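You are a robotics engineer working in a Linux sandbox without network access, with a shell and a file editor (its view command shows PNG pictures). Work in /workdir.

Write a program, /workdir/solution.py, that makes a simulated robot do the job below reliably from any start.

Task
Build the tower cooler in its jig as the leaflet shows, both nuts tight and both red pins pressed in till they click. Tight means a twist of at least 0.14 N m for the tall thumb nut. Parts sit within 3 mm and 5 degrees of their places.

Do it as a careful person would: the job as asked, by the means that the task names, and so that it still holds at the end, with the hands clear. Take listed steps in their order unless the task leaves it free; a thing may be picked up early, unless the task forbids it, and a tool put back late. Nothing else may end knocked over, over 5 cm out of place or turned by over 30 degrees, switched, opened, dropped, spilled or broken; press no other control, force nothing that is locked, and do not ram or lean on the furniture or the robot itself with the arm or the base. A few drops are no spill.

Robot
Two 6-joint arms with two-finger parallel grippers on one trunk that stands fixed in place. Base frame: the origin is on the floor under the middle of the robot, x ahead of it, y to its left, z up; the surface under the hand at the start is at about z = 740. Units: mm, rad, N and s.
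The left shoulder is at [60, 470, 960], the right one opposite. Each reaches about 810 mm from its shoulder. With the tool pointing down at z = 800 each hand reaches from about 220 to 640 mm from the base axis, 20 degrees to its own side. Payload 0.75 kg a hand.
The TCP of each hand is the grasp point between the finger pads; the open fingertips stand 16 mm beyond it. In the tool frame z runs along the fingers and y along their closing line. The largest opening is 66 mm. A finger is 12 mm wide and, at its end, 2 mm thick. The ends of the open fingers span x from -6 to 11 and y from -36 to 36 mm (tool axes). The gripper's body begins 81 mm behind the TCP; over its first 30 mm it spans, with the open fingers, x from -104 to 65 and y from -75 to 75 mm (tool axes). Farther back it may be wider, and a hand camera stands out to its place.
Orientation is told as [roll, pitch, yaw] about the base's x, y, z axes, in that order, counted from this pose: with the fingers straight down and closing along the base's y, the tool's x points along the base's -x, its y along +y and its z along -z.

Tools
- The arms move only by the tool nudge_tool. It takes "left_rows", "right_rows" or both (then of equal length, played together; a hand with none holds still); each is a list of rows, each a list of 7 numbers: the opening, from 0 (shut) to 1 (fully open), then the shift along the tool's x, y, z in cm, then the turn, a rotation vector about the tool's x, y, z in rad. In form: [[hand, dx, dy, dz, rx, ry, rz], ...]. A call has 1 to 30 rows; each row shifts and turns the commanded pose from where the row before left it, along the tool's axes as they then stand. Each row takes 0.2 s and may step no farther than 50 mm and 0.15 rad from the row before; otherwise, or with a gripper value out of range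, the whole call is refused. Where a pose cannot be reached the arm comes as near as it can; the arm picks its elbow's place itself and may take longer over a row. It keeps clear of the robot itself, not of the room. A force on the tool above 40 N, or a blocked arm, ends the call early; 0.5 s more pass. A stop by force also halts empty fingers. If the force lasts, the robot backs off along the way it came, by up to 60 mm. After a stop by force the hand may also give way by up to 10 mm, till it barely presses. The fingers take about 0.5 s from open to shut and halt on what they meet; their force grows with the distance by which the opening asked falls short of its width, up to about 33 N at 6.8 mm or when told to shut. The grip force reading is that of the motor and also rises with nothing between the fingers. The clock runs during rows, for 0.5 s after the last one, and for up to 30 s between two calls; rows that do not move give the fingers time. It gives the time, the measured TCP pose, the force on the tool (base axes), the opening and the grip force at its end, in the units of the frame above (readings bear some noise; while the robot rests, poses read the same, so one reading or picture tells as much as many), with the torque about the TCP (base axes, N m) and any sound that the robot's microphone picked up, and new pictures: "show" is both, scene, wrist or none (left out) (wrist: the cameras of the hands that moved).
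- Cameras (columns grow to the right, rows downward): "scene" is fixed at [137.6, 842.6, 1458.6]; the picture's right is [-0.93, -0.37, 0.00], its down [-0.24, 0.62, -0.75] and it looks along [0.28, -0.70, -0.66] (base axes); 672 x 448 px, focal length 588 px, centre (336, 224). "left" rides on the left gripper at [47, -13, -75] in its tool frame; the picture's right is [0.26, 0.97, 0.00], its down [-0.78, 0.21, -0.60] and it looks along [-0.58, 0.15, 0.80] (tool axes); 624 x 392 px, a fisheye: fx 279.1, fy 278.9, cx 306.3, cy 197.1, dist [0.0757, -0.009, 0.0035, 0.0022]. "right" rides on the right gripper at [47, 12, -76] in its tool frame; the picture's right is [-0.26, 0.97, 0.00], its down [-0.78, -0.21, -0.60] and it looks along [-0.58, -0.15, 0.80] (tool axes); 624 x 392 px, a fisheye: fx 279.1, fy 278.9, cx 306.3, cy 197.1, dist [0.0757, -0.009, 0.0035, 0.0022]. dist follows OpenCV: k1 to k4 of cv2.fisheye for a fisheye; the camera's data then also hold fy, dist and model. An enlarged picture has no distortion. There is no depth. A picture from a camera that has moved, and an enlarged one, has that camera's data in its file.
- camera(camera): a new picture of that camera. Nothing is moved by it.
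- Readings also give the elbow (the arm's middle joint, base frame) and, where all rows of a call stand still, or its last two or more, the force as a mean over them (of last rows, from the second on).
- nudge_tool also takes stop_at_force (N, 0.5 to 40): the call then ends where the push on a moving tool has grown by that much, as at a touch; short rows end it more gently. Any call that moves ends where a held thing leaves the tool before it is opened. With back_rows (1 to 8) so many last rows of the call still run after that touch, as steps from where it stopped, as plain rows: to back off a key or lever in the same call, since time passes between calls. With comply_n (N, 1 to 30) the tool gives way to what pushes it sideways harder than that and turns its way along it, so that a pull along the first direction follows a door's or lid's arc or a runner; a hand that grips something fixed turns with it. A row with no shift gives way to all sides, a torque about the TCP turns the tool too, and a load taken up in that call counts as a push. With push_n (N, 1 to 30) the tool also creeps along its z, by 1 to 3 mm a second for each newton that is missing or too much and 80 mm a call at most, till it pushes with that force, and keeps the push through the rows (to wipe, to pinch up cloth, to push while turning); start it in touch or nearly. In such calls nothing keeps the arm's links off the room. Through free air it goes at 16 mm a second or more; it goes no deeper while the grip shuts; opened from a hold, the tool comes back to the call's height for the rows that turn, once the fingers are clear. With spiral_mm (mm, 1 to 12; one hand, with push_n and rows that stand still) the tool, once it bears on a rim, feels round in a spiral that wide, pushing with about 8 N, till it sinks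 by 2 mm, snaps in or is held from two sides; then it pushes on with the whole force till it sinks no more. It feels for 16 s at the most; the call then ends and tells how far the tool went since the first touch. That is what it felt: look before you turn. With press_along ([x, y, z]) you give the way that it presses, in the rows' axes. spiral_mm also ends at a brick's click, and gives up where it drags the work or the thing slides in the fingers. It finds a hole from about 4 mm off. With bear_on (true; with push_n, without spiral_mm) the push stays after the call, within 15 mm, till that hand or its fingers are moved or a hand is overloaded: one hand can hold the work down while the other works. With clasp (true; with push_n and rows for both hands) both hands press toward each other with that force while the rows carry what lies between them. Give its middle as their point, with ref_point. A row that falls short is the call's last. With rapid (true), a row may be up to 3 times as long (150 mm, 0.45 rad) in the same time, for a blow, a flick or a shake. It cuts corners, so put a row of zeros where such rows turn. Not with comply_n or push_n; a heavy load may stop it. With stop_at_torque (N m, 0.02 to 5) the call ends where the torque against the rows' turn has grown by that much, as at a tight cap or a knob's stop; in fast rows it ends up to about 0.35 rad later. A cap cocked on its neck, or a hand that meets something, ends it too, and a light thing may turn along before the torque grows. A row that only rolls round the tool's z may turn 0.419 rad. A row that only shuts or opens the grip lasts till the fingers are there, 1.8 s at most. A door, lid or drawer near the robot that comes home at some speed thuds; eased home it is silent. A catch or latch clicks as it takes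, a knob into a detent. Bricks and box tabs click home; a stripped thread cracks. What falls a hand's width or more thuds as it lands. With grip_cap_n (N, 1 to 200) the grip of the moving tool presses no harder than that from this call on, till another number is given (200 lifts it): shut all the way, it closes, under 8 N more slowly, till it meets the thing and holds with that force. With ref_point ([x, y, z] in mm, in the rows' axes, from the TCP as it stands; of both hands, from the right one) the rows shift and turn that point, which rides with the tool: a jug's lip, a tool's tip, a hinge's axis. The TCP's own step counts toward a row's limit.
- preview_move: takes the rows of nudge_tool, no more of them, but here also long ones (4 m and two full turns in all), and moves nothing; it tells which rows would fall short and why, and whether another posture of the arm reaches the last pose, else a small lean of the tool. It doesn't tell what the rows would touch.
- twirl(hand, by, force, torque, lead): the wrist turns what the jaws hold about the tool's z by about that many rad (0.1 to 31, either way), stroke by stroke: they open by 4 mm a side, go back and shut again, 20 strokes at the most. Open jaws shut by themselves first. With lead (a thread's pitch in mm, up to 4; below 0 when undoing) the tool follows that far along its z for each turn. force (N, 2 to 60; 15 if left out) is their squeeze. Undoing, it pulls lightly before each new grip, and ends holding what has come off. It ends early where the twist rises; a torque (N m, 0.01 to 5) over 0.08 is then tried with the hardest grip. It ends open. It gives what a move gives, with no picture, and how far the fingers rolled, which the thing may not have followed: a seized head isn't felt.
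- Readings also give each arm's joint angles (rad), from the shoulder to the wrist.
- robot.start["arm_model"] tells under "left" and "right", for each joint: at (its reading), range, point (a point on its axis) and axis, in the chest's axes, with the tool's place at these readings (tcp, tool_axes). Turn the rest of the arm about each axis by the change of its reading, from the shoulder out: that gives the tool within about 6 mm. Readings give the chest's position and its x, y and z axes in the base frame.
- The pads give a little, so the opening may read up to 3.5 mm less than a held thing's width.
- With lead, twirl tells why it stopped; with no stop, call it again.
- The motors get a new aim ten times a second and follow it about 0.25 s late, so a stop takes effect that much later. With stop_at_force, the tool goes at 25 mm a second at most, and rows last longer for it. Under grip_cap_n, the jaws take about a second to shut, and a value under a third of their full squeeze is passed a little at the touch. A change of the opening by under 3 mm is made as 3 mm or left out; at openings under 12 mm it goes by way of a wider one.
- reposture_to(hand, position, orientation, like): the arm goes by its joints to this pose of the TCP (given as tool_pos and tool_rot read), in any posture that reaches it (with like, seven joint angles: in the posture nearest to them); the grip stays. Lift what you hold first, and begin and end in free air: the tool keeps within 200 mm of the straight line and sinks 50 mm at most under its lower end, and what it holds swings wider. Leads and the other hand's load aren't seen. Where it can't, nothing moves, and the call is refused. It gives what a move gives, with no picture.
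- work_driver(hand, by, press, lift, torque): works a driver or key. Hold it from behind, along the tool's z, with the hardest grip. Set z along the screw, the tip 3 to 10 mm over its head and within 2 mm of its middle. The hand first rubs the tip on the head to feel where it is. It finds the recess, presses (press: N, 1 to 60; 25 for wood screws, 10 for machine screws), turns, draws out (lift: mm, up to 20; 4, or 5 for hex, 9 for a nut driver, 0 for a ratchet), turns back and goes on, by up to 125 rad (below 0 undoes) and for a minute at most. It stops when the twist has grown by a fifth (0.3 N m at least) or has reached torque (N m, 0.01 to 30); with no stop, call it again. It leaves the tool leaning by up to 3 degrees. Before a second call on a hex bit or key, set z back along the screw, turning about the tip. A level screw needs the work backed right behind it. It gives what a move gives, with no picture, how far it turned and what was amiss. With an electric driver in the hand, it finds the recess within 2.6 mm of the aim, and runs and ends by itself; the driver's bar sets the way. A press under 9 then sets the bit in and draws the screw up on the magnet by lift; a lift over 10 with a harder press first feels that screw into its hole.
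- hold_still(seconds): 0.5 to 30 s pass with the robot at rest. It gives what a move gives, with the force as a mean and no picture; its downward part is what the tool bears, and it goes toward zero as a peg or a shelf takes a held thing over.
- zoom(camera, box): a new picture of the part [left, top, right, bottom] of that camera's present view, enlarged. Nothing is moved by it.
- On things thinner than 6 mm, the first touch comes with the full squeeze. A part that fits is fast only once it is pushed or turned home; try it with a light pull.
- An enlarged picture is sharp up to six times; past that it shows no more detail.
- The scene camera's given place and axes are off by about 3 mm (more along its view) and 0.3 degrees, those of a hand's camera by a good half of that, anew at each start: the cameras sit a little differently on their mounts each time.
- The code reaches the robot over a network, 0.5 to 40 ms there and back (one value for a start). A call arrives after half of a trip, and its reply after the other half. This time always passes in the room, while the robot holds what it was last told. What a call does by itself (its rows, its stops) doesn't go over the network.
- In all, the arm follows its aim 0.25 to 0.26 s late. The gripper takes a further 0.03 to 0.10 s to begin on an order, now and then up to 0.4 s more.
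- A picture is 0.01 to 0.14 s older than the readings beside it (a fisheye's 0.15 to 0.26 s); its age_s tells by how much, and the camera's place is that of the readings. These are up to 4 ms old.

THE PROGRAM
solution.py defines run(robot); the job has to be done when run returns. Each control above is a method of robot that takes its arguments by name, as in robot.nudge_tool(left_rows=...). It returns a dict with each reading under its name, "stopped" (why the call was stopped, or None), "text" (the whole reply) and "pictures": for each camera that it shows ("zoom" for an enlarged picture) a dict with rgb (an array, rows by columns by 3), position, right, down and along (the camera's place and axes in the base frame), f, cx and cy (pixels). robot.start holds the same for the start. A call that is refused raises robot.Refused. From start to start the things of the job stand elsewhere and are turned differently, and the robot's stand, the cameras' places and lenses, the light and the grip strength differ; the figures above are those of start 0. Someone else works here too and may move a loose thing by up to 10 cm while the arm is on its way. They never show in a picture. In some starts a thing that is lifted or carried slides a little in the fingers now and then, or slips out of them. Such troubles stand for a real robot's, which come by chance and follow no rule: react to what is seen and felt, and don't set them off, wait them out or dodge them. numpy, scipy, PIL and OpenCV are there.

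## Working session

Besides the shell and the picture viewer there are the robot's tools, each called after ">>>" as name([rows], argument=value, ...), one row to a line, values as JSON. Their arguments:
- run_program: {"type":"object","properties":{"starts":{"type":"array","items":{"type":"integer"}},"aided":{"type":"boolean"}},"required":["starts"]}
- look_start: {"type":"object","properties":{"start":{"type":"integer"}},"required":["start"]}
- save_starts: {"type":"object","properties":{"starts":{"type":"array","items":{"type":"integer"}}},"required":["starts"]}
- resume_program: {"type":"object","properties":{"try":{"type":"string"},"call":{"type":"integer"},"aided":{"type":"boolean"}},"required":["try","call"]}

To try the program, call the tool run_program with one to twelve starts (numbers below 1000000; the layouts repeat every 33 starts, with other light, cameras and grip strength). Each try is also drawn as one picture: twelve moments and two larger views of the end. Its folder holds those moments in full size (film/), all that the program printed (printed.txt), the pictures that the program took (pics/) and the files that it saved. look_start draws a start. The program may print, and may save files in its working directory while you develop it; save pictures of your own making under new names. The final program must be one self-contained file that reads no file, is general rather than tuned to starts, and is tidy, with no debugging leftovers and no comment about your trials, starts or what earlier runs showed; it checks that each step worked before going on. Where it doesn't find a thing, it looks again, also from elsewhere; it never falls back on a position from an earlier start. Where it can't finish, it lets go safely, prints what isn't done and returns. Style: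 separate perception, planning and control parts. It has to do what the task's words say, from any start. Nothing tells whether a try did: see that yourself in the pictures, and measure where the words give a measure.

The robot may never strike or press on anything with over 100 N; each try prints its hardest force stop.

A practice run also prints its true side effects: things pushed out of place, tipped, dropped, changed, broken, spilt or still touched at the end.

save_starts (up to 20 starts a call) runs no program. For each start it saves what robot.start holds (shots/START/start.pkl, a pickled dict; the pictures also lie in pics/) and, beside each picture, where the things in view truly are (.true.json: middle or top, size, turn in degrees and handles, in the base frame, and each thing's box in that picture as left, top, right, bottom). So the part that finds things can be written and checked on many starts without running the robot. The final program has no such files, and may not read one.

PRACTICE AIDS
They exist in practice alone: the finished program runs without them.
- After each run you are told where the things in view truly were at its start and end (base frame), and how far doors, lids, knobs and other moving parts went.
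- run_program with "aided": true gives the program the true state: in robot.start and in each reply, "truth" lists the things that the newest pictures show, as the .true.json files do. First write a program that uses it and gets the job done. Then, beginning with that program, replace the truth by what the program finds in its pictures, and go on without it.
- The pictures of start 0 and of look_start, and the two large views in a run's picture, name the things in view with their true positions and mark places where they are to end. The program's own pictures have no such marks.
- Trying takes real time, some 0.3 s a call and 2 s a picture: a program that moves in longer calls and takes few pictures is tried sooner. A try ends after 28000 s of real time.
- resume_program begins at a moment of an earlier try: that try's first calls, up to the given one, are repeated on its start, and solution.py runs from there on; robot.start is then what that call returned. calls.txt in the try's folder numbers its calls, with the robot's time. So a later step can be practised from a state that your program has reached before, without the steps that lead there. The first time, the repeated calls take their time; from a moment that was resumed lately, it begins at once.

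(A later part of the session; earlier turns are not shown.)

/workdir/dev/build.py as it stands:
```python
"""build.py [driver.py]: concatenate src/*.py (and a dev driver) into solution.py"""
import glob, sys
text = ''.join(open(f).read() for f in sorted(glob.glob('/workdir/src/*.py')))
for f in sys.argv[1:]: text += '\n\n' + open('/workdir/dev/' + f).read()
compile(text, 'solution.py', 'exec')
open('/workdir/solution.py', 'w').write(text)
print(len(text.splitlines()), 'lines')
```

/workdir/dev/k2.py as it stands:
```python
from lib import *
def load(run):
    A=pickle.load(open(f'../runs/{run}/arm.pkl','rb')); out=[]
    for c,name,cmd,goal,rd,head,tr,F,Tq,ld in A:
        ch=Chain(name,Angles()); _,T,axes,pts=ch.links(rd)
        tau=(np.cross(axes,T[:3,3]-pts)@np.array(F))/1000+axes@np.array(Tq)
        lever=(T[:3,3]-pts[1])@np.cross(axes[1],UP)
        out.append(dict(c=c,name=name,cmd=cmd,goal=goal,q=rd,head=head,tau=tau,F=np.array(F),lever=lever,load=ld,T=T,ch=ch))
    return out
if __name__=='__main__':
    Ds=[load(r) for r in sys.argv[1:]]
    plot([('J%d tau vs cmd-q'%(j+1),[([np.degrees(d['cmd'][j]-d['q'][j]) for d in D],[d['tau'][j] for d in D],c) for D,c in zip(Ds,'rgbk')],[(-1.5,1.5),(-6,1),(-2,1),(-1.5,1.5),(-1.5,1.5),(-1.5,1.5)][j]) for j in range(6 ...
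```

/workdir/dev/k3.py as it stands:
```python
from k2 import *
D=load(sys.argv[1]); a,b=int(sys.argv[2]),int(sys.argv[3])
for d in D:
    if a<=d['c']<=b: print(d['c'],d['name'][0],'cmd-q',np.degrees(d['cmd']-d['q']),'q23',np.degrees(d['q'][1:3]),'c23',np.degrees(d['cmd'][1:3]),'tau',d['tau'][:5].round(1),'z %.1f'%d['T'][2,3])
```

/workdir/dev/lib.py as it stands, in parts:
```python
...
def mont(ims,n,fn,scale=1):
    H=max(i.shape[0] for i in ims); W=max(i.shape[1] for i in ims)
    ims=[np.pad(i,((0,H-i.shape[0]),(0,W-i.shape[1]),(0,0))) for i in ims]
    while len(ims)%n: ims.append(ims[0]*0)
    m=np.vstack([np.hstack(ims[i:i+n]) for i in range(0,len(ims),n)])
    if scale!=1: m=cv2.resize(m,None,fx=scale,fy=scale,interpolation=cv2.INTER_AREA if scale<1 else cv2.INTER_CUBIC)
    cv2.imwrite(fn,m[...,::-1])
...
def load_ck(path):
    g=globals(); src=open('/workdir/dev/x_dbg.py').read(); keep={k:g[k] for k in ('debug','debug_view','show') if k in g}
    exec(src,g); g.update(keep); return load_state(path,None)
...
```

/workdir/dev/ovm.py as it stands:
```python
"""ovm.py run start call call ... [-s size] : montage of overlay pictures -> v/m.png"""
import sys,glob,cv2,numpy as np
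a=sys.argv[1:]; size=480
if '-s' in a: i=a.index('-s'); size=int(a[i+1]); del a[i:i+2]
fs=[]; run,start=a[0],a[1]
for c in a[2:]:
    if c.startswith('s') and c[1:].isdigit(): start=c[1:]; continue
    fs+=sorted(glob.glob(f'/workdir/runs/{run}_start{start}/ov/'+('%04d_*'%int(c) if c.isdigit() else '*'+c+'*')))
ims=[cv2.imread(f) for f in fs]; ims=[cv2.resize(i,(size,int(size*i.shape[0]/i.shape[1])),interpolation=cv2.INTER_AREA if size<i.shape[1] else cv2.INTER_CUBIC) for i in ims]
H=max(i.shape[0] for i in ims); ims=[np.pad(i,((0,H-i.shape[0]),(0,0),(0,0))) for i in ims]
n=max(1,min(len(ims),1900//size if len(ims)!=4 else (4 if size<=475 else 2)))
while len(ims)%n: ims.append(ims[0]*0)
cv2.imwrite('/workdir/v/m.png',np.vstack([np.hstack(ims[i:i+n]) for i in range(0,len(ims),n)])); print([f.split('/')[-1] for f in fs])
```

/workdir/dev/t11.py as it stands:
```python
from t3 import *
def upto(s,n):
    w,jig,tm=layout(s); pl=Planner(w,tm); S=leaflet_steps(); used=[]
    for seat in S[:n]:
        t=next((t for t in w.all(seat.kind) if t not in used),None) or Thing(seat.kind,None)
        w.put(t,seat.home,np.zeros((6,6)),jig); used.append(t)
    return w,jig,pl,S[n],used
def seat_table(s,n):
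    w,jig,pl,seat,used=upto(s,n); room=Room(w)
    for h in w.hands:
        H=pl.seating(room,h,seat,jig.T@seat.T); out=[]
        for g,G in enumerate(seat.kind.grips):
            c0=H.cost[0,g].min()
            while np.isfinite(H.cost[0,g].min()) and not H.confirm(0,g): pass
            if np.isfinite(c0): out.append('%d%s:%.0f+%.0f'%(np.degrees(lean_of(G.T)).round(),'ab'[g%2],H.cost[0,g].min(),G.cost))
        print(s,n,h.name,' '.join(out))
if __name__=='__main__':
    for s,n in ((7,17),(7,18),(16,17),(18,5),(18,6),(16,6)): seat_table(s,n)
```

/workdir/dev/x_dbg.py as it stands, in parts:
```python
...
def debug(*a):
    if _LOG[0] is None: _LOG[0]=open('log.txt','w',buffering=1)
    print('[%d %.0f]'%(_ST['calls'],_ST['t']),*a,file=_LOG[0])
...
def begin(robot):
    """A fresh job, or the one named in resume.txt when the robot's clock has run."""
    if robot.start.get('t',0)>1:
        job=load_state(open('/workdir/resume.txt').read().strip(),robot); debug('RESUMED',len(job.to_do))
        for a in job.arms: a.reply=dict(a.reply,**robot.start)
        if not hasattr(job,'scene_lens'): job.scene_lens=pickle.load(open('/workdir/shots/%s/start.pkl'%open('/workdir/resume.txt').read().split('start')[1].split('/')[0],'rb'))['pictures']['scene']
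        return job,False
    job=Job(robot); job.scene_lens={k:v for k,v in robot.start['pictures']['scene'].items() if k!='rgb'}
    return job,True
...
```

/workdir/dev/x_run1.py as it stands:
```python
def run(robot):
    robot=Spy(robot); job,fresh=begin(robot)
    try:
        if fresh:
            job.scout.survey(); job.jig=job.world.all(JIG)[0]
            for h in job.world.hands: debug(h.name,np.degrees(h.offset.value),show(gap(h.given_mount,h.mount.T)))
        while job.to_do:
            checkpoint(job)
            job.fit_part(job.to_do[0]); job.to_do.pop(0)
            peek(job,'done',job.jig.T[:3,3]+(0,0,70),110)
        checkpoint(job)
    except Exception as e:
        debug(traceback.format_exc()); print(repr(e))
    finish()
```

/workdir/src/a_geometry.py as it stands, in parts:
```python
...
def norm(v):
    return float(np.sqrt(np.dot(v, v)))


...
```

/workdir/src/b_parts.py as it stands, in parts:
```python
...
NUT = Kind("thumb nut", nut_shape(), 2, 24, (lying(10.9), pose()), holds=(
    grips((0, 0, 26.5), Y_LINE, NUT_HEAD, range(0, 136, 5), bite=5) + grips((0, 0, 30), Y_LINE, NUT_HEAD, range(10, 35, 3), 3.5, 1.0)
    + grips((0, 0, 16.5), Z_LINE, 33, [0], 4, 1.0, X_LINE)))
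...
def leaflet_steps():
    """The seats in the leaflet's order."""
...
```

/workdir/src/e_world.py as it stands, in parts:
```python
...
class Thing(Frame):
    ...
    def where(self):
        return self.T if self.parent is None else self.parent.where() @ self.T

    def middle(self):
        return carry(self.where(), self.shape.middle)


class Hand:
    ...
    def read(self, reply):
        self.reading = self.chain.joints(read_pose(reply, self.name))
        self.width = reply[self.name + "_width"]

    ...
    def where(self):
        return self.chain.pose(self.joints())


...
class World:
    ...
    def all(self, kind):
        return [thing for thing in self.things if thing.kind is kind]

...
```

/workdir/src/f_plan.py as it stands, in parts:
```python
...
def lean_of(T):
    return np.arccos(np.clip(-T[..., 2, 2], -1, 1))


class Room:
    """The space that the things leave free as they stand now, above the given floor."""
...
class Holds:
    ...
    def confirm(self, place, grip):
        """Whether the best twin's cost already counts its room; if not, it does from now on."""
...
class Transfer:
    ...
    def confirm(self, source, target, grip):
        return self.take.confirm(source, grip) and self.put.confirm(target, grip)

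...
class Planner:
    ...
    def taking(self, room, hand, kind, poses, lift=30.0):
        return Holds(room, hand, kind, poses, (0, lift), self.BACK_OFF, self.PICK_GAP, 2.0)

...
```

```bash
cd /workdir/dev; cat > t12.py <<'EOF'
from t11 import *
for s in (10,8,2): seat_table(s,6)
w,jig,pl,seat,used=upto(18,5); nut=w.all(NUT)[0]; room=Room(w,[nut]); print(nut.middle(),nut.T[:3,2])
for h in w.hands:
    H=pl.taking(room,h,NUT,[nut.where()]); out=[]
    print(h.name,np.isfinite(H.cost).sum())
    for g,G in enumerate(NUT.grips):
        while np.isfinite(H.cost[0,g].min()) and not H.confirm(0,g): pass
        if np.isfinite(H.cost[0,g].min()): out.append('%d%s:%.0f+%.0f'%(np.degrees(lean_of(G.T)).round(),'ab'[g%2],H.cost[0,g].min(),G.cost))
    print(out)
print([(t.kind,t.middle().round()) for t in w.things if norm(t.middle()-nut.middle())<170])
EOF
python3 t12.py
```

```text
10 6 left 20a:3+11 20b:inf+2 25a:inf+11 25b:inf+1 30a:inf+11 30b:inf+1 35a:inf+11 35b:inf+0 40a:9+10 40b:9+0 45a:7+9 45b:7+0 50a:7+8 50b:7+0 55a:7+7 55b:7+0 60a:inf+5 60b:inf+0 65a:inf+4 65b:inf+0 70a:inf+3 70b:10+0 75a:inf+2 75b:10+0 19a:4+12 19b:5+3 22a:1+12 22b:4+3 25a:1+12 25b:inf+2 28a:1+13 28b:inf+2 31a:3+12 31b:inf+2 34a:inf+12 34b:inf+2
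10 6 right 20a:3+11 20b:inf+2 25a:inf+11 25b:inf+1 30a:inf+11 30b:inf+1 35a:inf+11 35b:inf+0 40a:9+10 40b:9+0 45a:7+9 45b:7+0 50a:7+8 50b:7+0 55a:9+7 55b:7+0 60a:inf+5 60b:inf+0 65a:inf+4 65b:inf+0 70a:inf+3 70b:inf+0 75a:inf+2 75b:10+0 19a:4+12 19b:5+3 22a:1+12 22b:4+3 25a:1+12 25b:inf+2 28a:1+13 28b:inf+2 31a:3+12 31b:inf+2 34a:inf+12 34b:inf+2
8 6 left 
8 6 right 5a:2+7 5b:1+5 10a:0+9 10b:0+3 15a:1+10 15b:1+2 20a:1+11 20b:2+2 25a:1+11 25b:1+1 30a:2+11 30b:2+1 35a:2+11 35b:2+0 40a:3+10 40b:3+0 45a:3+9 45b:3+0 50a:4+8 50b:4+0 55a:7+7 55b:5+0 60a:inf+5 60b:6+0 65a:inf+4 65b:7+0 70a:inf+3 70b:inf+0 75a:inf+2 75b:10+0 10a:0+10 10b:0+5 13a:0+11 13b:0+4 16a:1+11 16b:2+4 19a:1+12 19b:2+3 22a:1+12 22b:2+3 25a:1+12 25b:1+2 28a:1+13 28b:1+2 31a:2+12 31b:2+2 34a:2+12 34b:2+2
2 6 left 30a:inf+11 30b:inf+1 35a:inf+11 35b:inf+0 40a:inf+10 40b:inf+0 45a:inf+9 45b:inf+0 50a:inf+8 50b:inf+0 55a:inf+7 55b:inf+0 60a:inf+5 60b:inf+0 65a:inf+4 65b:inf+0 70a:inf+3 70b:11+0 75a:inf+2 75b:11+0 28a:inf+13 28b:inf+2 31a:6+12 31b:inf+2 34a:inf+12 34b:inf+2
2 6 right 10a:3+9 10b:3+3 15a:1+10 15b:1+2 20a:1+11 20b:5+2 25a:2+11 25b:2+1 30a:2+11 30b:2+1 35a:2+11 35b:2+0 40a:2+10 40b:2+0 45a:3+9 45b:3+0 50a:4+8 50b:4+0 55a:6+7 55b:5+0 60a:inf+5 60b:6+0 65a:inf+4 65b:7+0 70a:inf+3 70b:8+0 75a:inf+2 75b:9+0 10a:3+10 10b:2+5 13a:1+11 13b:1+4 16a:1+11 16b:2+4 19a:1+12 19b:2+3 22a:1+12 22b:3+3 25a:1+12 25b:2+2 28a:1+13 28b:2+2 31a:2+12 31b:2+2 34a:2+12 34b:2+2
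[573.  -30.  750.9] [-0.36  0.93  0.  ]
left 86
[]
right 82
[]
[(jig, array([460.,  50., 763.])), (pipe rack, array([ 530., -150.,  758.])), (heat pipe, array([476.,  50., 811.])), (heat pipe, array([460.,  50., 811.])), (heat pipe, array([444.,  50., 811.])), (base, array([460.,  50., 762.])), (bridge, array([460.,  50., 770.])), (thumb nut, array([573., -30., 751.]))]
```

```bash
cd /workdir; python3 - <<'EOF'
s=open('dev/x_dbg.py').read()
s=s.replace("debug('RESUMED',len(job.to_do))","debug('RESUMED',len(job.to_do)); job.to_do=leaflet_steps()[19-len(job.to_do):]")
open('dev/x_dbg.py','w').write(s)
EOF
python3 dev/build.py x_dbg.py x_run1.py
```

```text
2284 lines
```

>>> run_program(starts=[4,7,9,10])

```text
start 4: the program ran to its end; ended at 466 s after 401 calls; force stops 0; side effects: none; picture: runs/021_start4/film.png
truly, at the start (base frame, mm): grooved base middle [296.0, -24.0, 755.0], turned -116.0 degrees; u-shaped heat pipe middle [493.0, -300.0, 799.0], turned -90.0 degrees; u-shaped heat pipe middle [531.0, -300.0, 799.0], turned -90.0 degrees; u-shaped heat pipe middle [567.0, -300.0, 799.0], turned -90.0 degrees; clamp bridge middle [442.0, -453.0, 758.0], turned 10.0 degrees; copper fin pack middle [481.0, 276.0, 744.0], turned 154.0 degrees; copper fin pack middle [284.0, 115.0, 744.0], turned -78.0 degrees; aluminium fin pack middle [381.0, 136.0, 744.0], turned 97.0 degrees; aluminium fin pack middle [505.0, 169.0, 744.0], turned -80.0 degrees; aluminium fin pack middle [347.0, 328.0, 744.0], turned -93.0 degrees; aluminium fin pack middle [328.0, -167.0, 744.0], turned -161.0 degrees; aluminium fin pack middle [553.0, 53.0, 744.0], turned 167.0 degrees; top cover middle [666.0, 289.0, 748.0], turned -36.0 degrees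; clip-on fan middle [373.0, -275.0, 781.0], turned -39.0 degrees; clip-on fan middle [683.0, -487.0, 781.0], turned -165.0 degrees; tall thumb nut middle [372.0, -401.0, 751.0], turned -131.0 degrees
truly, at the end (base frame, mm): grooved base middle [460.0, -100.0, 763.0], turned -90.0 degrees; u-shaped heat pipe middle [444.0, -100.0, 811.0], turned -90.0 degrees; u-shaped heat pipe middle [460.0, -100.0, 811.0], turned -90.0 degrees; u-shaped heat pipe middle [476.0, -100.0, 811.0], turned -90.0 degrees; clamp bridge middle [460.0, -101.0, 770.0], turned 90.0 degrees; copper fin pack middle [481.0, 276.0, 744.0], turned 154.0 degrees; copper fin pack middle [284.0, 115.0, 744.0], turned -78.0 degrees; aluminium fin pack middle [381.0, 136.0, 744.0], turned 97.0 degrees; aluminium fin pack middle [505.0, 169.0, 744.0], turned -80.0 degrees; aluminium fin pack middle [347.0, 328.0, 744.0], turned -93.0 degrees; aluminium fin pack middle [328.0, -167.0, 744.0], turned -161.0 degrees; aluminium fin pack middle [553.0, 53.0, 744.0], turned 167.0 degrees; top cover middle [666.0, 289.0, 748.0], turned -36.0 degrees; clip-on fan middle [373.0, -275.0, 781.0], turned -39.0 degrees; clip-on fan middle [683.0, -487.0, 781.0], turned -165.0 degrees; tall thumb nut middle [404.0, -101.0, 784.0], turned 69.0 degrees
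Mishap('a nut has not become tight')

start 7: the program ran to its end; ended at 969 s after 843 calls; force stops 0; side effects: cooler fan1 is still touched; picture: runs/021_start7/film.png
truly, at the start (base frame, mm): grooved base middle [341.0, -130.0, 755.0], turned -88.0 degrees; u-shaped heat pipe middle [443.0, -200.0, 799.0], turned -90.0 degrees; u-shaped heat pipe middle [481.0, -200.0, 799.0], turned -90.0 degrees; u-shaped heat pipe middle [517.0, -200.0, 799.0], turned -90.0 degrees; clamp bridge middle [304.0, -193.0, 758.0], turned -83.0 degrees; copper fin pack middle [514.0, 349.0, 744.0], turned -83.0 degrees; copper fin pack middle [388.0, 117.0, 744.0], turned 20.0 degrees; aluminium fin pack middle [242.0, 165.0, 744.0], turned -56.0 degrees; aluminium fin pack middle [234.0, 30.0, 744.0], turned -61.0 degrees; aluminium fin pack middle [343.0, 407.0, 744.0], turned -18.0 degrees; aluminium fin pack middle [413.0, 231.0, 744.0], turned 37.0 degrees; aluminium fin pack middle [275.0, 289.0, 744.0], turned -152.0 degrees; top cover middle [535.0, 195.0, 748.0], turned 103.0 degrees; clip-on fan middle [363.0, -493.0, 781.0], turned 65.0 degrees; clip-on fan middle [673.0, -373.0, 781.0], turned -29.0 degrees; tall thumb nut middle [427.0, -332.0, 751.0], turned 121.0 degrees
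truly, at the end (base frame, mm): grooved base middle [410.0, 0.0, 763.0], turned 89.0 degrees; u-shaped heat pipe middle [394.0, 0.0, 811.0], turned -90.0 degrees; u-shaped heat pipe middle [410.0, 0.0, 811.0], turned -90.0 degrees; u-shaped heat pipe middle [426.0, 0.0, 811.0], turned -90.0 degrees; clamp bridge middle [410.0, 1.0, 770.0], turned 89.0 degrees; copper fin pack middle [409.0, 0.0, 801.0], turned 90.0 degrees; copper fin pack middle [410.0, 0.0, 792.0], turned 90.0 degrees; aluminium fin pack middle [409.0, 0.0, 835.0], turned 90.0 degrees; aluminium fin pack middle [409.0, 0.0, 844.0], turned -90.0 degrees; aluminium fin pack middle [409.0, 0.0, 809.0], turned 90.0 degrees; aluminium fin pack middle [409.0, 0.0, 818.0], turned 90.0 degrees; aluminium fin pack middle [409.0, 0.0, 826.0], turned -90.0 degrees; top cover middle [410.0, -1.0, 856.0], turned 90.0 degrees; clip-on fan middle [363.0, -493.0, 781.0], turned 65.0 degrees; clip-on fan middle [435.0, -3.0, 878.0], turned 90.0 degrees; tall thumb nut middle [354.0, 0.0, 784.0], turned 151.0 degrees
the thumb nut is not where it was
Mishap('the fan would not go into its seat')

start 9: the program ran to its end; ended at 442 s after 350 calls; force stops 0; side effects: cooler nut0 is still touched; picture: runs/021_start9/film.png
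truly, at the start (base frame, mm): grooved base middle [297.0, -179.0, 755.0], turned -60.0 degrees; u-shaped heat pipe middle [443.0, -250.0, 799.0], turned -90.0 degrees; u-shaped heat pipe middle [481.0, -250.0, 799.0], turned -90.0 degrees; u-shaped heat pipe middle [517.0, -250.0, 799.0], turned -90.0 degrees; clamp bridge middle [404.0, -391.0, 758.0], turned 52.0 degrees; copper fin pack middle [587.0, 220.0, 744.0], turned 112.0 degrees; copper fin pack middle [335.0, 85.0, 744.0], turned 133.0 degrees; aluminium fin pack middle [234.0, 323.0, 744.0], turned -7.0 degrees; aluminium fin pack middle [233.0, 237.0, 744.0], turned 179.0 degrees; aluminium fin pack middle [456.0, 375.0, 744.0], turned -98.0 degrees; aluminium fin pack middle [379.0, 210.0, 744.0], turned -69.0 degrees; aluminium fin pack middle [521.0, 59.0, 744.0], turned -16.0 degrees; top cover middle [482.0, 193.0, 748.0], turned 78.0 degrees; clip-on fan middle [663.0, -456.0, 781.0], turned -141.0 degrees; clip-on fan middle [580.0, -442.0, 781.0], turned -107.0 degrees; tall thumb nut middle [232.0, -8.0, 751.0], turned 87.0 degrees
truly, at the end (base frame, mm): grooved base middle [410.0, -50.0, 763.0], turned -90.0 degrees; u-shaped heat pipe middle [394.0, -50.0, 811.0], turned 90.0 degrees; u-shaped heat pipe middle [410.0, -50.0, 811.0], turned 90.0 degrees; u-shaped heat pipe middle [426.0, -50.0, 811.0], turned 90.0 degrees; clamp bridge middle [410.0, -50.0, 770.0], turned -90.0 degrees; copper fin pack middle [587.0, 220.0, 744.0], turned 112.0 degrees; copper fin pack middle [335.0, 85.0, 744.0], turned 133.0 degrees; aluminium fin pack middle [234.0, 323.0, 744.0], turned -7.0 degrees; aluminium fin pack middle [233.0, 237.0, 744.0], turned 179.0 degrees; aluminium fin pack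 middle [456.0, 375.0, 744.0], turned -98.0 degrees; aluminium fin pack middle [379.0, 210.0, 744.0], turned -69.0 degrees; aluminium fin pack middle [521.0, 59.0, 744.0], turned -16.0 degrees; top cover middle [482.0, 193.0, 748.0], turned 78.0 degrees; clip-on fan middle [663.0, -456.0, 781.0], turned -141.0 degrees; clip-on fan middle [580.0, -442.0, 781.0], turned -107.0 degrees; tall thumb nut middle [354.0, -50.0, 784.0], turned 152.0 degrees
Mishap('the left arm was stopped: stopped in row 2 (left hand): the held thing left the tool; the commanded pose is now the measured one')

start 10: the program ran to its end; ended at 258 s after 202 calls; force stops 0; side effects: cooler pipe0 is still touched; cooler pipe1 is still touched; picture: runs/021_start10/film.png
truly, at the start (base frame, mm): grooved base middle [335.0, -121.0, 755.0], turned -169.0 degrees; u-shaped heat pipe middle [493.0, -200.0, 799.0], turned -90.0 degrees; u-shaped heat pipe middle [531.0, -200.0, 799.0], turned -90.0 degrees; u-shaped heat pipe middle [567.0, -200.0, 799.0], turned -90.0 degrees; clamp bridge middle [413.0, -287.0, 758.0], turned 165.0 degrees; copper fin pack middle [563.0, 140.0, 744.0], turned 96.0 degrees; copper fin pack middle [303.0, 220.0, 744.0], turned -179.0 degrees; aluminium fin pack middle [346.0, 418.0, 744.0], turned 177.0 degrees; aluminium fin pack middle [319.0, 99.0, 744.0], turned 129.0 degrees; aluminium fin pack middle [484.0, 336.0, 744.0], turned -63.0 degrees; aluminium fin pack middle [557.0, -94.0, 744.0], turned -169.0 degrees; aluminium fin pack middle [436.0, 173.0, 744.0], turned 148.0 degrees; top cover middle [616.0, 385.0, 748.0], turned 77.0 degrees; clip-on fan middle [317.0, -481.0, 781.0], turned 70.0 degrees; clip-on fan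 middle [625.0, -303.0, 781.0], turned -37.0 degrees; tall thumb nut middle [319.0, -225.0, 751.0], turned -25.0 degrees
truly, at the end (base frame, mm): grooved base middle [460.0, 0.0, 763.0], turned 90.0 degrees; u-shaped heat pipe middle [444.0, -1.0, 872.0], turned -90.0 degrees; u-shaped heat pipe middle [459.0, -7.0, 850.0], turned -90.0 degrees; u-shaped heat pipe middle [475.0, 0.0, 811.0], turned -90.0 degrees; clamp bridge middle [413.0, -287.0, 758.0], turned 165.0 degrees; copper fin pack middle [563.0, 140.0, 744.0], turned 96.0 degrees; copper fin pack middle [303.0, 220.0, 744.0], turned -179.0 degrees; aluminium fin pack middle [346.0, 418.0, 744.0], turned 177.0 degrees; aluminium fin pack middle [319.0, 99.0, 744.0], turned 129.0 degrees; aluminium fin pack middle [484.0, 336.0, 744.0], turned -63.0 degrees; aluminium fin pack middle [557.0, -94.0, 744.0], turned -169.0 degrees; aluminium fin pack middle [436.0, 173.0, 744.0], turned 148.0 degrees; top cover middle [616.0, 385.0, 748.0], turned 77.0 degrees; clip-on fan middle [317.0, -481.0, 781.0], turned 70.0 degrees; clip-on fan middle [625.0, -303.0, 781.0], turned -37.0 degrees; tall thumb nut middle [319.0, -225.0, 751.0], turned -25.0 degrees
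Mishap('the heat pipe would not go into its seat')
```

```bash
cd /workdir/dev; ./lg 021 4 | grep -v -e eased -e "  at " | tail -62 | cut -c1-130 | awk 'NR<14 || NR>22'; echo; ./lg 021 9 | grep -e wrung -e STOP -e centre | tail -14 | cut -c1-130
```

```text
[349 402] centre [ 0.22 -0.22 0.46] [-0.17 0. 0.47 -0.06 -0.43 0. ] [ 0.19 1.17 0.5 0.02 -0.28 0.6 ]
[350 403] wrung 5.75 0.001 20.7 14.2 [0.9 1.3 0.1]
[351 404] wrung 5.83 0.021 20.7 14.0 [0.8 1.7 0.8]
[352 405] centre [0.62 0.27 0.37] [-0.14 0. 0.5 -0.05 -0.48 0. ] [ 0.12 1.13 0.56 0.02 -0.3 0.59]
[353 407] wrung 5.92 0.022 20.7 14.0 [1.3 2.1 0.1]
[354 408] wrung 6.0 0.032 20.7 14.2 [2.1 1.7 0. ]
[355 409] centre [-0.26 -0.39 -0.04] [-0.16 0. 0.5 -0.06 -0.45 0. ] [ 0.2 1.14 0.58 0.06 -0.42 0.55]
[356 411] wrung 6.08 0.0 20.7 11.8 [ 0.6 1.7 -0.4]
[357 412] wrung 6.17 0.083 20.7 11.4 [2. 2.1 1.2]
[358 413] centre [-0.26 -0.39 -0.14] [-0.17 0. 0.49 -0.06 -0.4 0. ] [ 0.21 1.15 0.59 0.07 -0.47 0.5 ]
[359 415] wrung 6.25 0.11 21.2 14.8 [0.6 4.3 0.3]
[360 416] centre [-0.29 -0.02 0.06] [-0.18 0. 0.49 -0.07 -0.41 0. ] [ 0.26 1.16 0.54 -0.05 -0.36 0.4 ]
[361 417] wrung 6.29 0.028 20.9 23.8 [-1. -0.1 -0.4]
[371 432] wrung 6.74 0.079 21.2 23.8 [-1. 0.4 -0.7]
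[372 433] centre [ 0.09 -0.71 0.55] [-0.23 0. 0.82 -0.09 -0.75 0. ] [ 0.28 1.08 0.3 -0.03 -0.21 0.24]
[373 434] wrung 6.78 0.099 21.2 23.8 [ 0.9 0.9 -0.3]
[374 435] centre [ 0.1 -0.32 0.56] [-0.23 0. 0.87 -0.08 -0.8 0. ] [ 0.23 1.09 0.24 0.11 -0.09 0.24]
[375 437] wrung 6.82 0.089 21.2 23.8 [-2.3 -2. -0.1]
[376 438] centre [ 0.26 -0.64 0.55] [-0.22 0. 0.92 -0.08 -0.81 0. ] [ 0.21 1.07 0.24 0.1 -0.18 0.34]
[377 439] wrung 6.86 0.08 21.2 24.2 [ 0.2 -0.4 0.5]
[378 440] centre [0.09 0.1 0.16] [-0.21 0. 0.93 -0.08 -0.85 0. ] [ 0.21 1.05 0.3 0.1 -0.15 0.24]
[379 442] wrung 6.9 0.079 21.2 24.1 [-0.6 0.1 -0.5]
[380 443] centre [-0.06 0.41 -0.03] [-0.21 0. 0.93 -0.08 -0.88 0. ] [ 0.23 1.09 0.25 0.1 -0. 0.37]
[381 444] wrung 6.94 0.11 21.2 23.9 [-1. -0.4 0.4]
[382 445] centre [ 0.36 0.4 -1.04] [-0.2 0. 0.84 -0.07 -0.77 0. ] [ 0.18 1.12 0.42 0.1 -0.27 0.39]
[383 446] wrung 6.98 0.079 21.2 23.6 [-1.3 0.2 -0.6]
[384 447] centre [ 0.19 0.46 -0.64] [-0.19 0. 0.78 -0.07 -0.73 0. ] [ 0.24 1.07 0.52 -0.05 -0.34 0.64]
[385 449] wrung 7.02 0.119 21.2 24.0 [0.5 0. 0.7]
[386 450] centre [ 0.26 0.39 -0.24] [-0.18 0. 0.76 -0.07 -0.73 0. ] [ 0.23 1.04 0.54 -0.05 -0.32 0.63]
[387 451] wrung 7.06 0.1 21.2 24.1 [-0.8 -0.6 -0.1]
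[388 452] centre [ 0.01 0.31 -0.14] [-0.18 0. 0.75 -0.07 -0.75 0. ] [ 0.19 1.05 0.54 0.09 -0.3 0.31]
[389 454] wrung 7.09 0.129 20.9 24.2 [ 1.2 1.7 -0.6]
[390 455] centre [ 0.26 0.39 -0.14] [-0.17 0. 0.73 -0.06 -0.77 0. ] [ 0.21 1.03 0.57 -0.05 -0.29 0.51]
[391 456] wrung 7.13 0.1 21.2 23.9 [1.9 1.8 0. ]
[392 457] centre [-0.3 0.23 -0.14] [-0.18 0. 0.72 -0.07 -0.77 0. ] [ 0.27 1.06 0.53 -0.06 -0.24 0.58]
[393 458] wrung 7.17 0.1 21.2 24.4 [0.1 0.2 0. ]
[394 459] centre [-0.15 0.08 0.06] [-0.19 0. 0.73 -0.07 -0.79 0. ] [ 0.26 1.03 0.56 -0.05 -0.28 0.5 ]
[395 461] wrung 7.21 0.091 21.2 24.5 [-0.6 -0.9 0.1]
[396 462] centre [0.55 0.26 0.16] [-0.17 0. 0.74 -0.06 -0.84 0. ] [ 0.19 1.03 0.54 -0.05 -0.19 0.6 ]
[397 463] wrung 7.25 0.13 21.2 24.0 [0.6 0.7 0.3]
[401 466] jig fit 0.53 312 [ 461.33 -103.04 739.89]
[401 466] screwed fit 0.52 230 [-0.1 -0.3 -1.2 0.4 -0.2 0.1]
[401 466] Traceback (most recent call last):
 File "solution.py", line 2279, in run
 job.fit_part(job.to_do[0]); job.to_do.pop(0)
 ~~~~~~~~~~~~^^^^^^^^^^^^^^
 File "solution.py", line 2174, in fit_part
 self.screw_down(self.built[-1], seat)
 ~~~~~~~~~~~~~~~^^^^^^^^^^^^^^^^^^^^^^
 File "solution.py", line 2096, in screw_down
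 raise Mishap("a nut has not become tight")
<run_path>.Mishap: a nut has not become tight


[336 421] centre [ 0.81 -0.19 0.39] [ 0.14 0. 0.34 0.06 -0.34 0. ] [-0.09 1.39 0.52 -0.02 0.02 -0.48]
[337 424] wrung 5.42 -0.006 21.2 19.9 [-0.3 0.6 -0.4]
[338 424] wrung 5.5 0.01 21.2 19.7 [-2.6 5.1 0.3]
[339 425] wrung 5.58 0.036 21.0 19.5 [-1.3 4.3 0. ]
[340 426] wrung 5.67 0.042 20.8 18.4 [1.3 0. 0.5]
[341 429] centre [-0.4 0.13 1.59] [ 0.13 0. 0.46 0.06 -0.48 0. ] [-0.07 1.49 0.04 -0.01 0.37 -0.46]
[342 431] wrung 5.75 0.028 21.2 20.1 [-0.2 0.5 2.3]
[343 432] wrung 5.83 0.043 21.4 20.6 [-2.4 1. 0.6]
[344 433] wrung 5.92 -0.01 21.0 19.4 [-2. 2.6 3.2]
[345 434] wrung 6.0 0.039 20.8 18.4 [0.1 1.2 5.5]
[346 436] centre [-1.53 0.43 2.38] [ 0.11 0. 0.65 0.06 -0.6 0. ] [-0.05 1.49 -0.25 0.04 0.45 -0.91]
[347 437] wrung 6.08 0.044 21.2 20.5 [-2.1 2.5 0.1]
[348 439] wrung 6.17 -0.005 21.0 23.4 [-4.2 6.3 0.9]
[349 441] STOPPED nudge_tool stopped in row 2 (left hand): the held thing left the tool; the commanded pose is now the measured on
```

```bash
cd /workdir/dev; ./lg 021 10 | sed -n '/CHECKPOINT 2/,/CHECKPOINT 3/p' | grep -v eased | cut -c1-130; python3 ovm.py 021 10 over seated -s 330 >/dev/null; ls ../runs/021_start10/ov | tail -22
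```

```text
[116 167] CHECKPOINT 2 call 116 cpu 19 wall 171
[116 167] MOVE heat pipe [ 529.54 -206.65 798.59] right direct 0.4 lean 14.0 14.0
[118 173] pick fit heat pipe 0.68 209 [ 0.1 -0. -0. -0.1 1.2 0.3]
[124 178] gripped 4.4 22.4 [ 3.1 -1.1 -1.2 0.1 0.6 0. ]
[127 183] load fit 0.86 268 [ 1.3 -0.5 0.9 -0.2 -3.1 -0.2]
[127 183] jig fit 0.69 500 [461.65 -5.74 739.99]
[131 186] load fit 0.82 262 [-0.1 -0.1 -0.2 -0. 0. 0.1]
[131 186] jig fit 0.65 500 [461.72 -5.62 739.99]
[133 187] at [ 0.17 0.21 36.15] [0.05 0.12 0. ] [1.3 1.6 2.1] 4.1
[134 188] at [ 0.35 0.83 31.08] [0.16 0.05 0.06] [2. 1.4 2.1] 4.1
[135 189] at [ 0.43 0.77 26.33] [0.05 0.12 0.06] [1.7 1.6 0.9] 4.1
[136 190] at [ 0.46 -1.92 15.21] [-0.47 -0.14 -0.2 ] [3. 3.9 0.7] 4.1
[137 190] at [ 0.35 -2.21 13.81] [-0.47 -0.14 -0.19] [-2.1 -2. 0.7] 4.1
[138 191] at [ 1.13 -1.22 13.08] [-0.25 -0.27 -0.13] [0.9 2. 2.1] 4.1
[139 192] at [ 0.08 0.31 10.07] [ 0. 0.06 -0.19] [-0.3 -0.2 0.5] 3.7
[140 193] at [0.29 0.62 6.34] [-0.06 0.01 -0.07] [-0.1 0.5 2.4] 3.7
[141 193] at [ 0.07 0.55 -0.44] [ 0.05 -0.05 0.12] [-1.2 -0.4 12.1] 3.7
[142 193] load fit 0.76 174 [ 0.1 -0. 0.2 0.4 0.3 0.3]
[142 193] jig fit 0.63 500 [461.79 -5.53 739.99]
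[142 193] before release [-0.2 -0.1 0.3 -0.4 0.2 0.2]
[145 196] jig fit 0.61 500 [461.77 -5.58 739.99]
[145 196] seated fit 0.68 156 [ 1.1 -0.2 -0.7 -0.5 -1.2 0.4]
[146 196] CHECKPOINT 3 call 146 cpu 20 wall 205
0065_over3.jpg
0069_over4.jpg
0081_over5.jpg
0084_seated6.jpg
0085_peek.jpg
0087_pick7.jpg
0096_over8.jpg
0100_over9.jpg
0112_over0.jpg
0115_seated1.jpg
0116_peek.jpg
0118_pick2.jpg
0127_over3.jpg
0131_over4.jpg
0142_over5.jpg
0145_seated6.jpg
0146_peek.jpg
0148_pick7.jpg
0157_over8.jpg
0161_over9.jpg
0175_over0.jpg
0191_over1.jpg
```

```bash
cd /workdir/dev; for s in 7 4 9; do ./lg 021 $s | grep -e wrung -e screw -e stroke | awk '{ if ($3=="wrung") { if ($4>5.6) printf "%s:%s/%s ", $4,$5,$6 } else print "\n" $0 }' | cut -c1-900; done; ./lg 021 9 | tail -32 | head -4 | cut -c1-200;  python3 k3.py 021_start9 343 351
```

```text
[219 256] stroke 30 587 2.5 12.0

[219 256] screw left 59.99999999999999 0.09986389496476364
5.67:0.005/20.6 5.75:0.009/20.6 5.83:-0.0/20.6 5.92:0.02/20.6 6.0:0.07/20.6 6.08:0.189/21.3 6.12:0.229/21.0 6.16:0.241/21.0 
[349 432] screwed fit 0.59 232 [ 0.1 0.1 -1.2 -0.2 0.1 -0. ]

[379 467] stroke 30 587 2.5 14.97582373593464

[379 467] screw left 80.0 8.94331963689263
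5.67:0.066/21.3 5.75:0.066/21.0 5.82:0.039/20.6 5.89:0.093/20.6 5.97:0.01/21.3 6.04:0.121/21.0 6.08:0.155/20.6 6.12:0.106/20.6 6.16:0.154/21.0 6.2:0.19/21.0 6.24:0.206/21.0 6.28:0.252/21.0 
[521 663] screwed fit 0.59 225 [ 0.3 -0.3 -1.4 0.8 0.3 0.1]

[234 254] stroke 30 587 2.5 12.0

[234 254] screw right 59.99999999999999 0.3006362094387624
5.67:0.062/20.7 5.75:0.001/20.7 5.83:0.021/20.7 5.92:0.022/20.7 6.0:0.032/20.7 6.08:0.0/20.7 6.17:0.083/20.7 6.25:0.11/21.2 6.29:0.028/20.9 6.37:0.04/21.4 6.46:0.099/19.3 6.54:0.078/21.4 6.62:0.067/18.9 6.71:0.14/21.4 6.74:0.079/21.2 6.78:0.099/21.2 6.82:0.089/21.2 6.86:0.08/21.2 6.9:0.079/21.2 6.94:0.11/21.2 6.98:0.079/21.2 7.02:0.119/21.2 7.06:0.1/21.2 7.09:0.129/20.9 7.13:0.1/21.2 7.17:0.1/21.2 7.21:0.091/21.2 7.25:0.13/21.2 
[401 466] screwed fit 0.52 230 [-0.1 -0.3 -1.2 0.4 -0.2 0.1]

 self.screw_down(self.built[-1], seat)

 File "solution.py", line 2096, in screw_down

[239 286] stroke 26 580 2.5 23.173215823956422

[239 286] screw left 119.99999999999999 5.919001998748965
5.67:0.042/20.8 5.75:0.028/21.2 5.83:0.043/21.4 5.92:-0.01/21.0 6.0:0.039/20.8 6.08:0.044/21.2 6.17:-0.005/21.0 
 self.screw_down(self.built[-1], seat)

 File "solution.py", line 2086, in screw_down

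 twist = arm.roll(0.0 if bearing else NUT_HEAD - 4.5, stroke * (part / parts - 0.5))
[337 424] wrung 5.42 -0.006 21.2 19.9 [-0.3 0.6 -0.4]
[338 424] wrung 5.5 0.01 21.2 19.7 [-2.6 5.1 0.3]
[339 425] wrung 5.58 0.036 21.0 19.5 [-1.3 4.3 0. ]
[340 426] wrung 5.67 0.042 20.8 18.4 [1.3 0. 0.5]
343 l cmd-q [ 0.02 -1.45  0.01 -0.12 -0.5  -0.68] q23 [56.99 46.49] c23 [55.54 46.49] tau [0.9 0.1 0.5 0.4 0.6] z 804.5
344 l cmd-q [ 0.03 -1.5   0.05 -0.09 -0.66 -0.61] q23 [57.03 46.45] c23 [55.54 46.49] tau [ 0.3 -1.2  0.   0.   0.7] z 804.2
345 l cmd-q [ 0.07 -1.28 -0.47 -0.02 -0.35 -0.64] q23 [56.81 46.97] c23 [55.54 46.49] tau [-0.5 -3.  -1.3 -0.2  0.3] z 803.8
346 l cmd-q [ 0.05 -1.49  0.25 -0.04 -0.45  0.91] q23 [57.03 46.24] c23 [55.54 46.49] tau [ 0.2 -0.3 -0.6  0.  -0.5] z 805.5
347 l cmd-q [-0.   -1.23 -0.44 -0.32 -0.07 -0.75] q23 [56.77 47.12] c23 [55.54 46.69] tau [0.3 0.6 1.  0.3 0.8] z 803.5
348 l cmd-q [-0.18 -1.24 -0.33 -0.04 -0.51 -0.15] q23 [56.78 47.01] c23 [55.54 46.69] tau [0.4 0.8 2.  0.2 1.7] z 803.9
349 l cmd-q [-0.5  -1.36 -0.41 -0.72 -1.09 -0.01] q23 [56.89 47.1 ] c23 [55.54 46.69] tau [ 0.  -1.7 -0.5 -0.   0.4] z 802.0
```

```bash
cd /workdir/dev; ./lg 021 10 | sed -n '/CHECKPOINT 3/,$p' | grep -v eased | cut -c1-130 | head -36; python3 ovm.py 021 10 145 146 157 175 -s 400
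```

```text
[146 196] CHECKPOINT 3 call 146 cpu 20 wall 205
[146 196] MOVE heat pipe [ 492.65 -205.96 798.52] right direct 0.4 lean 14.0 14.0
[148 199] pick fit heat pipe 0.73 212 [ 0.8 0.1 -0. 0.2 -1. 0. ]
[154 204] gripped 4.8 22.4 [ 2.5 -0.4 -1.9 0.4 0.5 -0.1]
[157 208] load fit 0.88 267 [ 1.5 -0.5 0.9 0.1 -1.6 -1.6]
[157 208] jig fit 0.65 500 [461.81 -5.53 739.99]
[161 210] load fit 0.67 222 [ 2.1 -0.1 0.3 0.5 0. 0.3]
[161 210] jig fit 0.62 500 [461.76 -5.51 739.99]
[163 212] at [-1.02 -0.98 30.32] [-0.29 0.17 -0.09] [1.2 2.3 2.4] 4.4
[164 213] at [-0.83 -1.57 29.67] [-0.39 0.3 -0.12] [-2.9 -3.1 0. ] 4.4
[165 214] at [ 1.88 2.28 28.96] [ 0.36 -0.14 0.03] [1.9 1.9 2.6] 4.4
[166 215] at [ 1.51 2.01 25.45] [ 0.37 -0.14 0.11] [0.8 1.3 1.6] 4.4
[167 215] at [ 5.45 2.33 24.14] [ 0.49 -0.98 -0.45] [ 2.2 2.5 12.4] 4.4
[168 218] rubbed 1
[168 218] at [ 2.77 -1.7 23.45] [ 0.35 -0.54 -0.35] [-2.1 -3. 8. ] 4.4
[169 219] at [ 6.6 1.63 23.94] [ 1.19 -1.41 -0.38] [ 0.9 -0.3 17.2] 4.4
[170 222] rubbed 2
[170 222] at [ 1.07 -4. 23.05] [ 0.16 -0.24 -0.58] [-2.3 -5.2 5.9] 4.1
[175 226] load fit 0.83 227 [-0.7 -0.1 -0.5 0.3 0.8 0.3]
[175 226] jig fit 0.61 500 [461.78 -5.5 739.99]
[177 228] at [ 0.06 1.54 36.58] [ 0.09 -0.14 0.34] [1.2 1.8 1. ] 4.1
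[178 228] at [-0.11 0.97 33.36] [ 0.04 -0.2 0.29] [1.5 1.2 1.6] 4.1
[179 229] at [-1.56 -0.18 31.38] [-0.16 0.16 0.17] [-1.5 -2.6 -0.1] 4.1
[180 230] at [-1.47 -0.46 31.04] [-0.27 0.16 0.03] [1.8 1.9 0.9] 4.1
[181 231] at [-1.2 0.05 28.98] [-0.16 0.16 0.07] [0.2 1.4 1.7] 4.1
[182 232] at [-0.35 0.79 24.3 ] [ 0.12 -0.1 -0.17] [1.2 1.7 1.7] 4.1
[183 232] at [ 1.44 1.08 22.79] [ 0.32 -0.4 -0.14] [1. 0.7 7.4] 4.1
[184 235] rubbed 1
[184 235] at [ 2.11 -1.28 22.2 ] [ 0.11 -0.21 -0.32] [-2. -3.1 5.4] 4.1
[185 236] at [ 4.8 1.57 22.65] [ 0.69 -0.71 -0.26] [-1.3 -0.3 14.8] 4.1
[186 239] rubbed 2
[186 239] at [ 1.11 -2.02 22.21] [ 0.14 0.13 -0.5 ] [-3. -5.3 4.8] 3.7
[191 243] load fit 0.78 210 [ 0.6 0.1 -0.4 1. 0.4 0.7]
[191 243] jig fit 0.61 500 [461.79 -5.49 739.99]
[193 245] at [-1.75 -0.49 29.43] [-0.26 0.24 0.34] [2.2 2.7 0.7] 3.7
[194 246] at [-1.48 -0.18 28.15] [-0.21 0.12 0.25] [-0.8 -1.1 -0.6] 3.7
['0145_seated6.jpg', '0146_peek.jpg', '0157_over8.jpg', '0175_over0.jpg']
```

View /workdir/v/m.png

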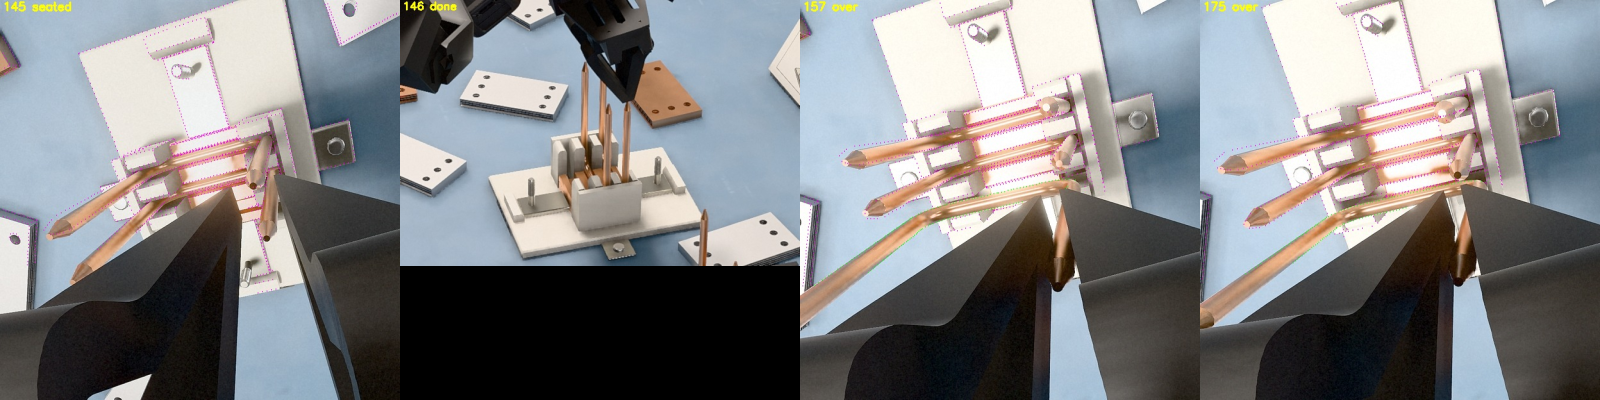

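```bash
cd /workdir/dev; ls ../runs/021_start10/film; python3 - <<'EOF'
from lib import *
a=cv2.imread('../runs/021_start10/ov/0191_over1.jpg')[...,::-1]
f=cv2.imread('../runs/021_start10/film.png')[...,::-1]; print(f.shape)
h=f.shape[0]; b=f[int(h*.58):]; b=cv2.resize(b,None,fx=624/b.shape[0],fy=624/b.shape[0])
mont([a,b[:,b.shape[1]//2:]],2,'../v/m.png')
EOF
```

```text
00_0s.png
01_22s.png
02_34s.png
03_55s.png
04_91s.png
05_106s.png
06_127s.png
07_144s.png
08_173s.png
09_203s.png
10_225s.png
11_258s.png
(1000, 1280, 3)
```

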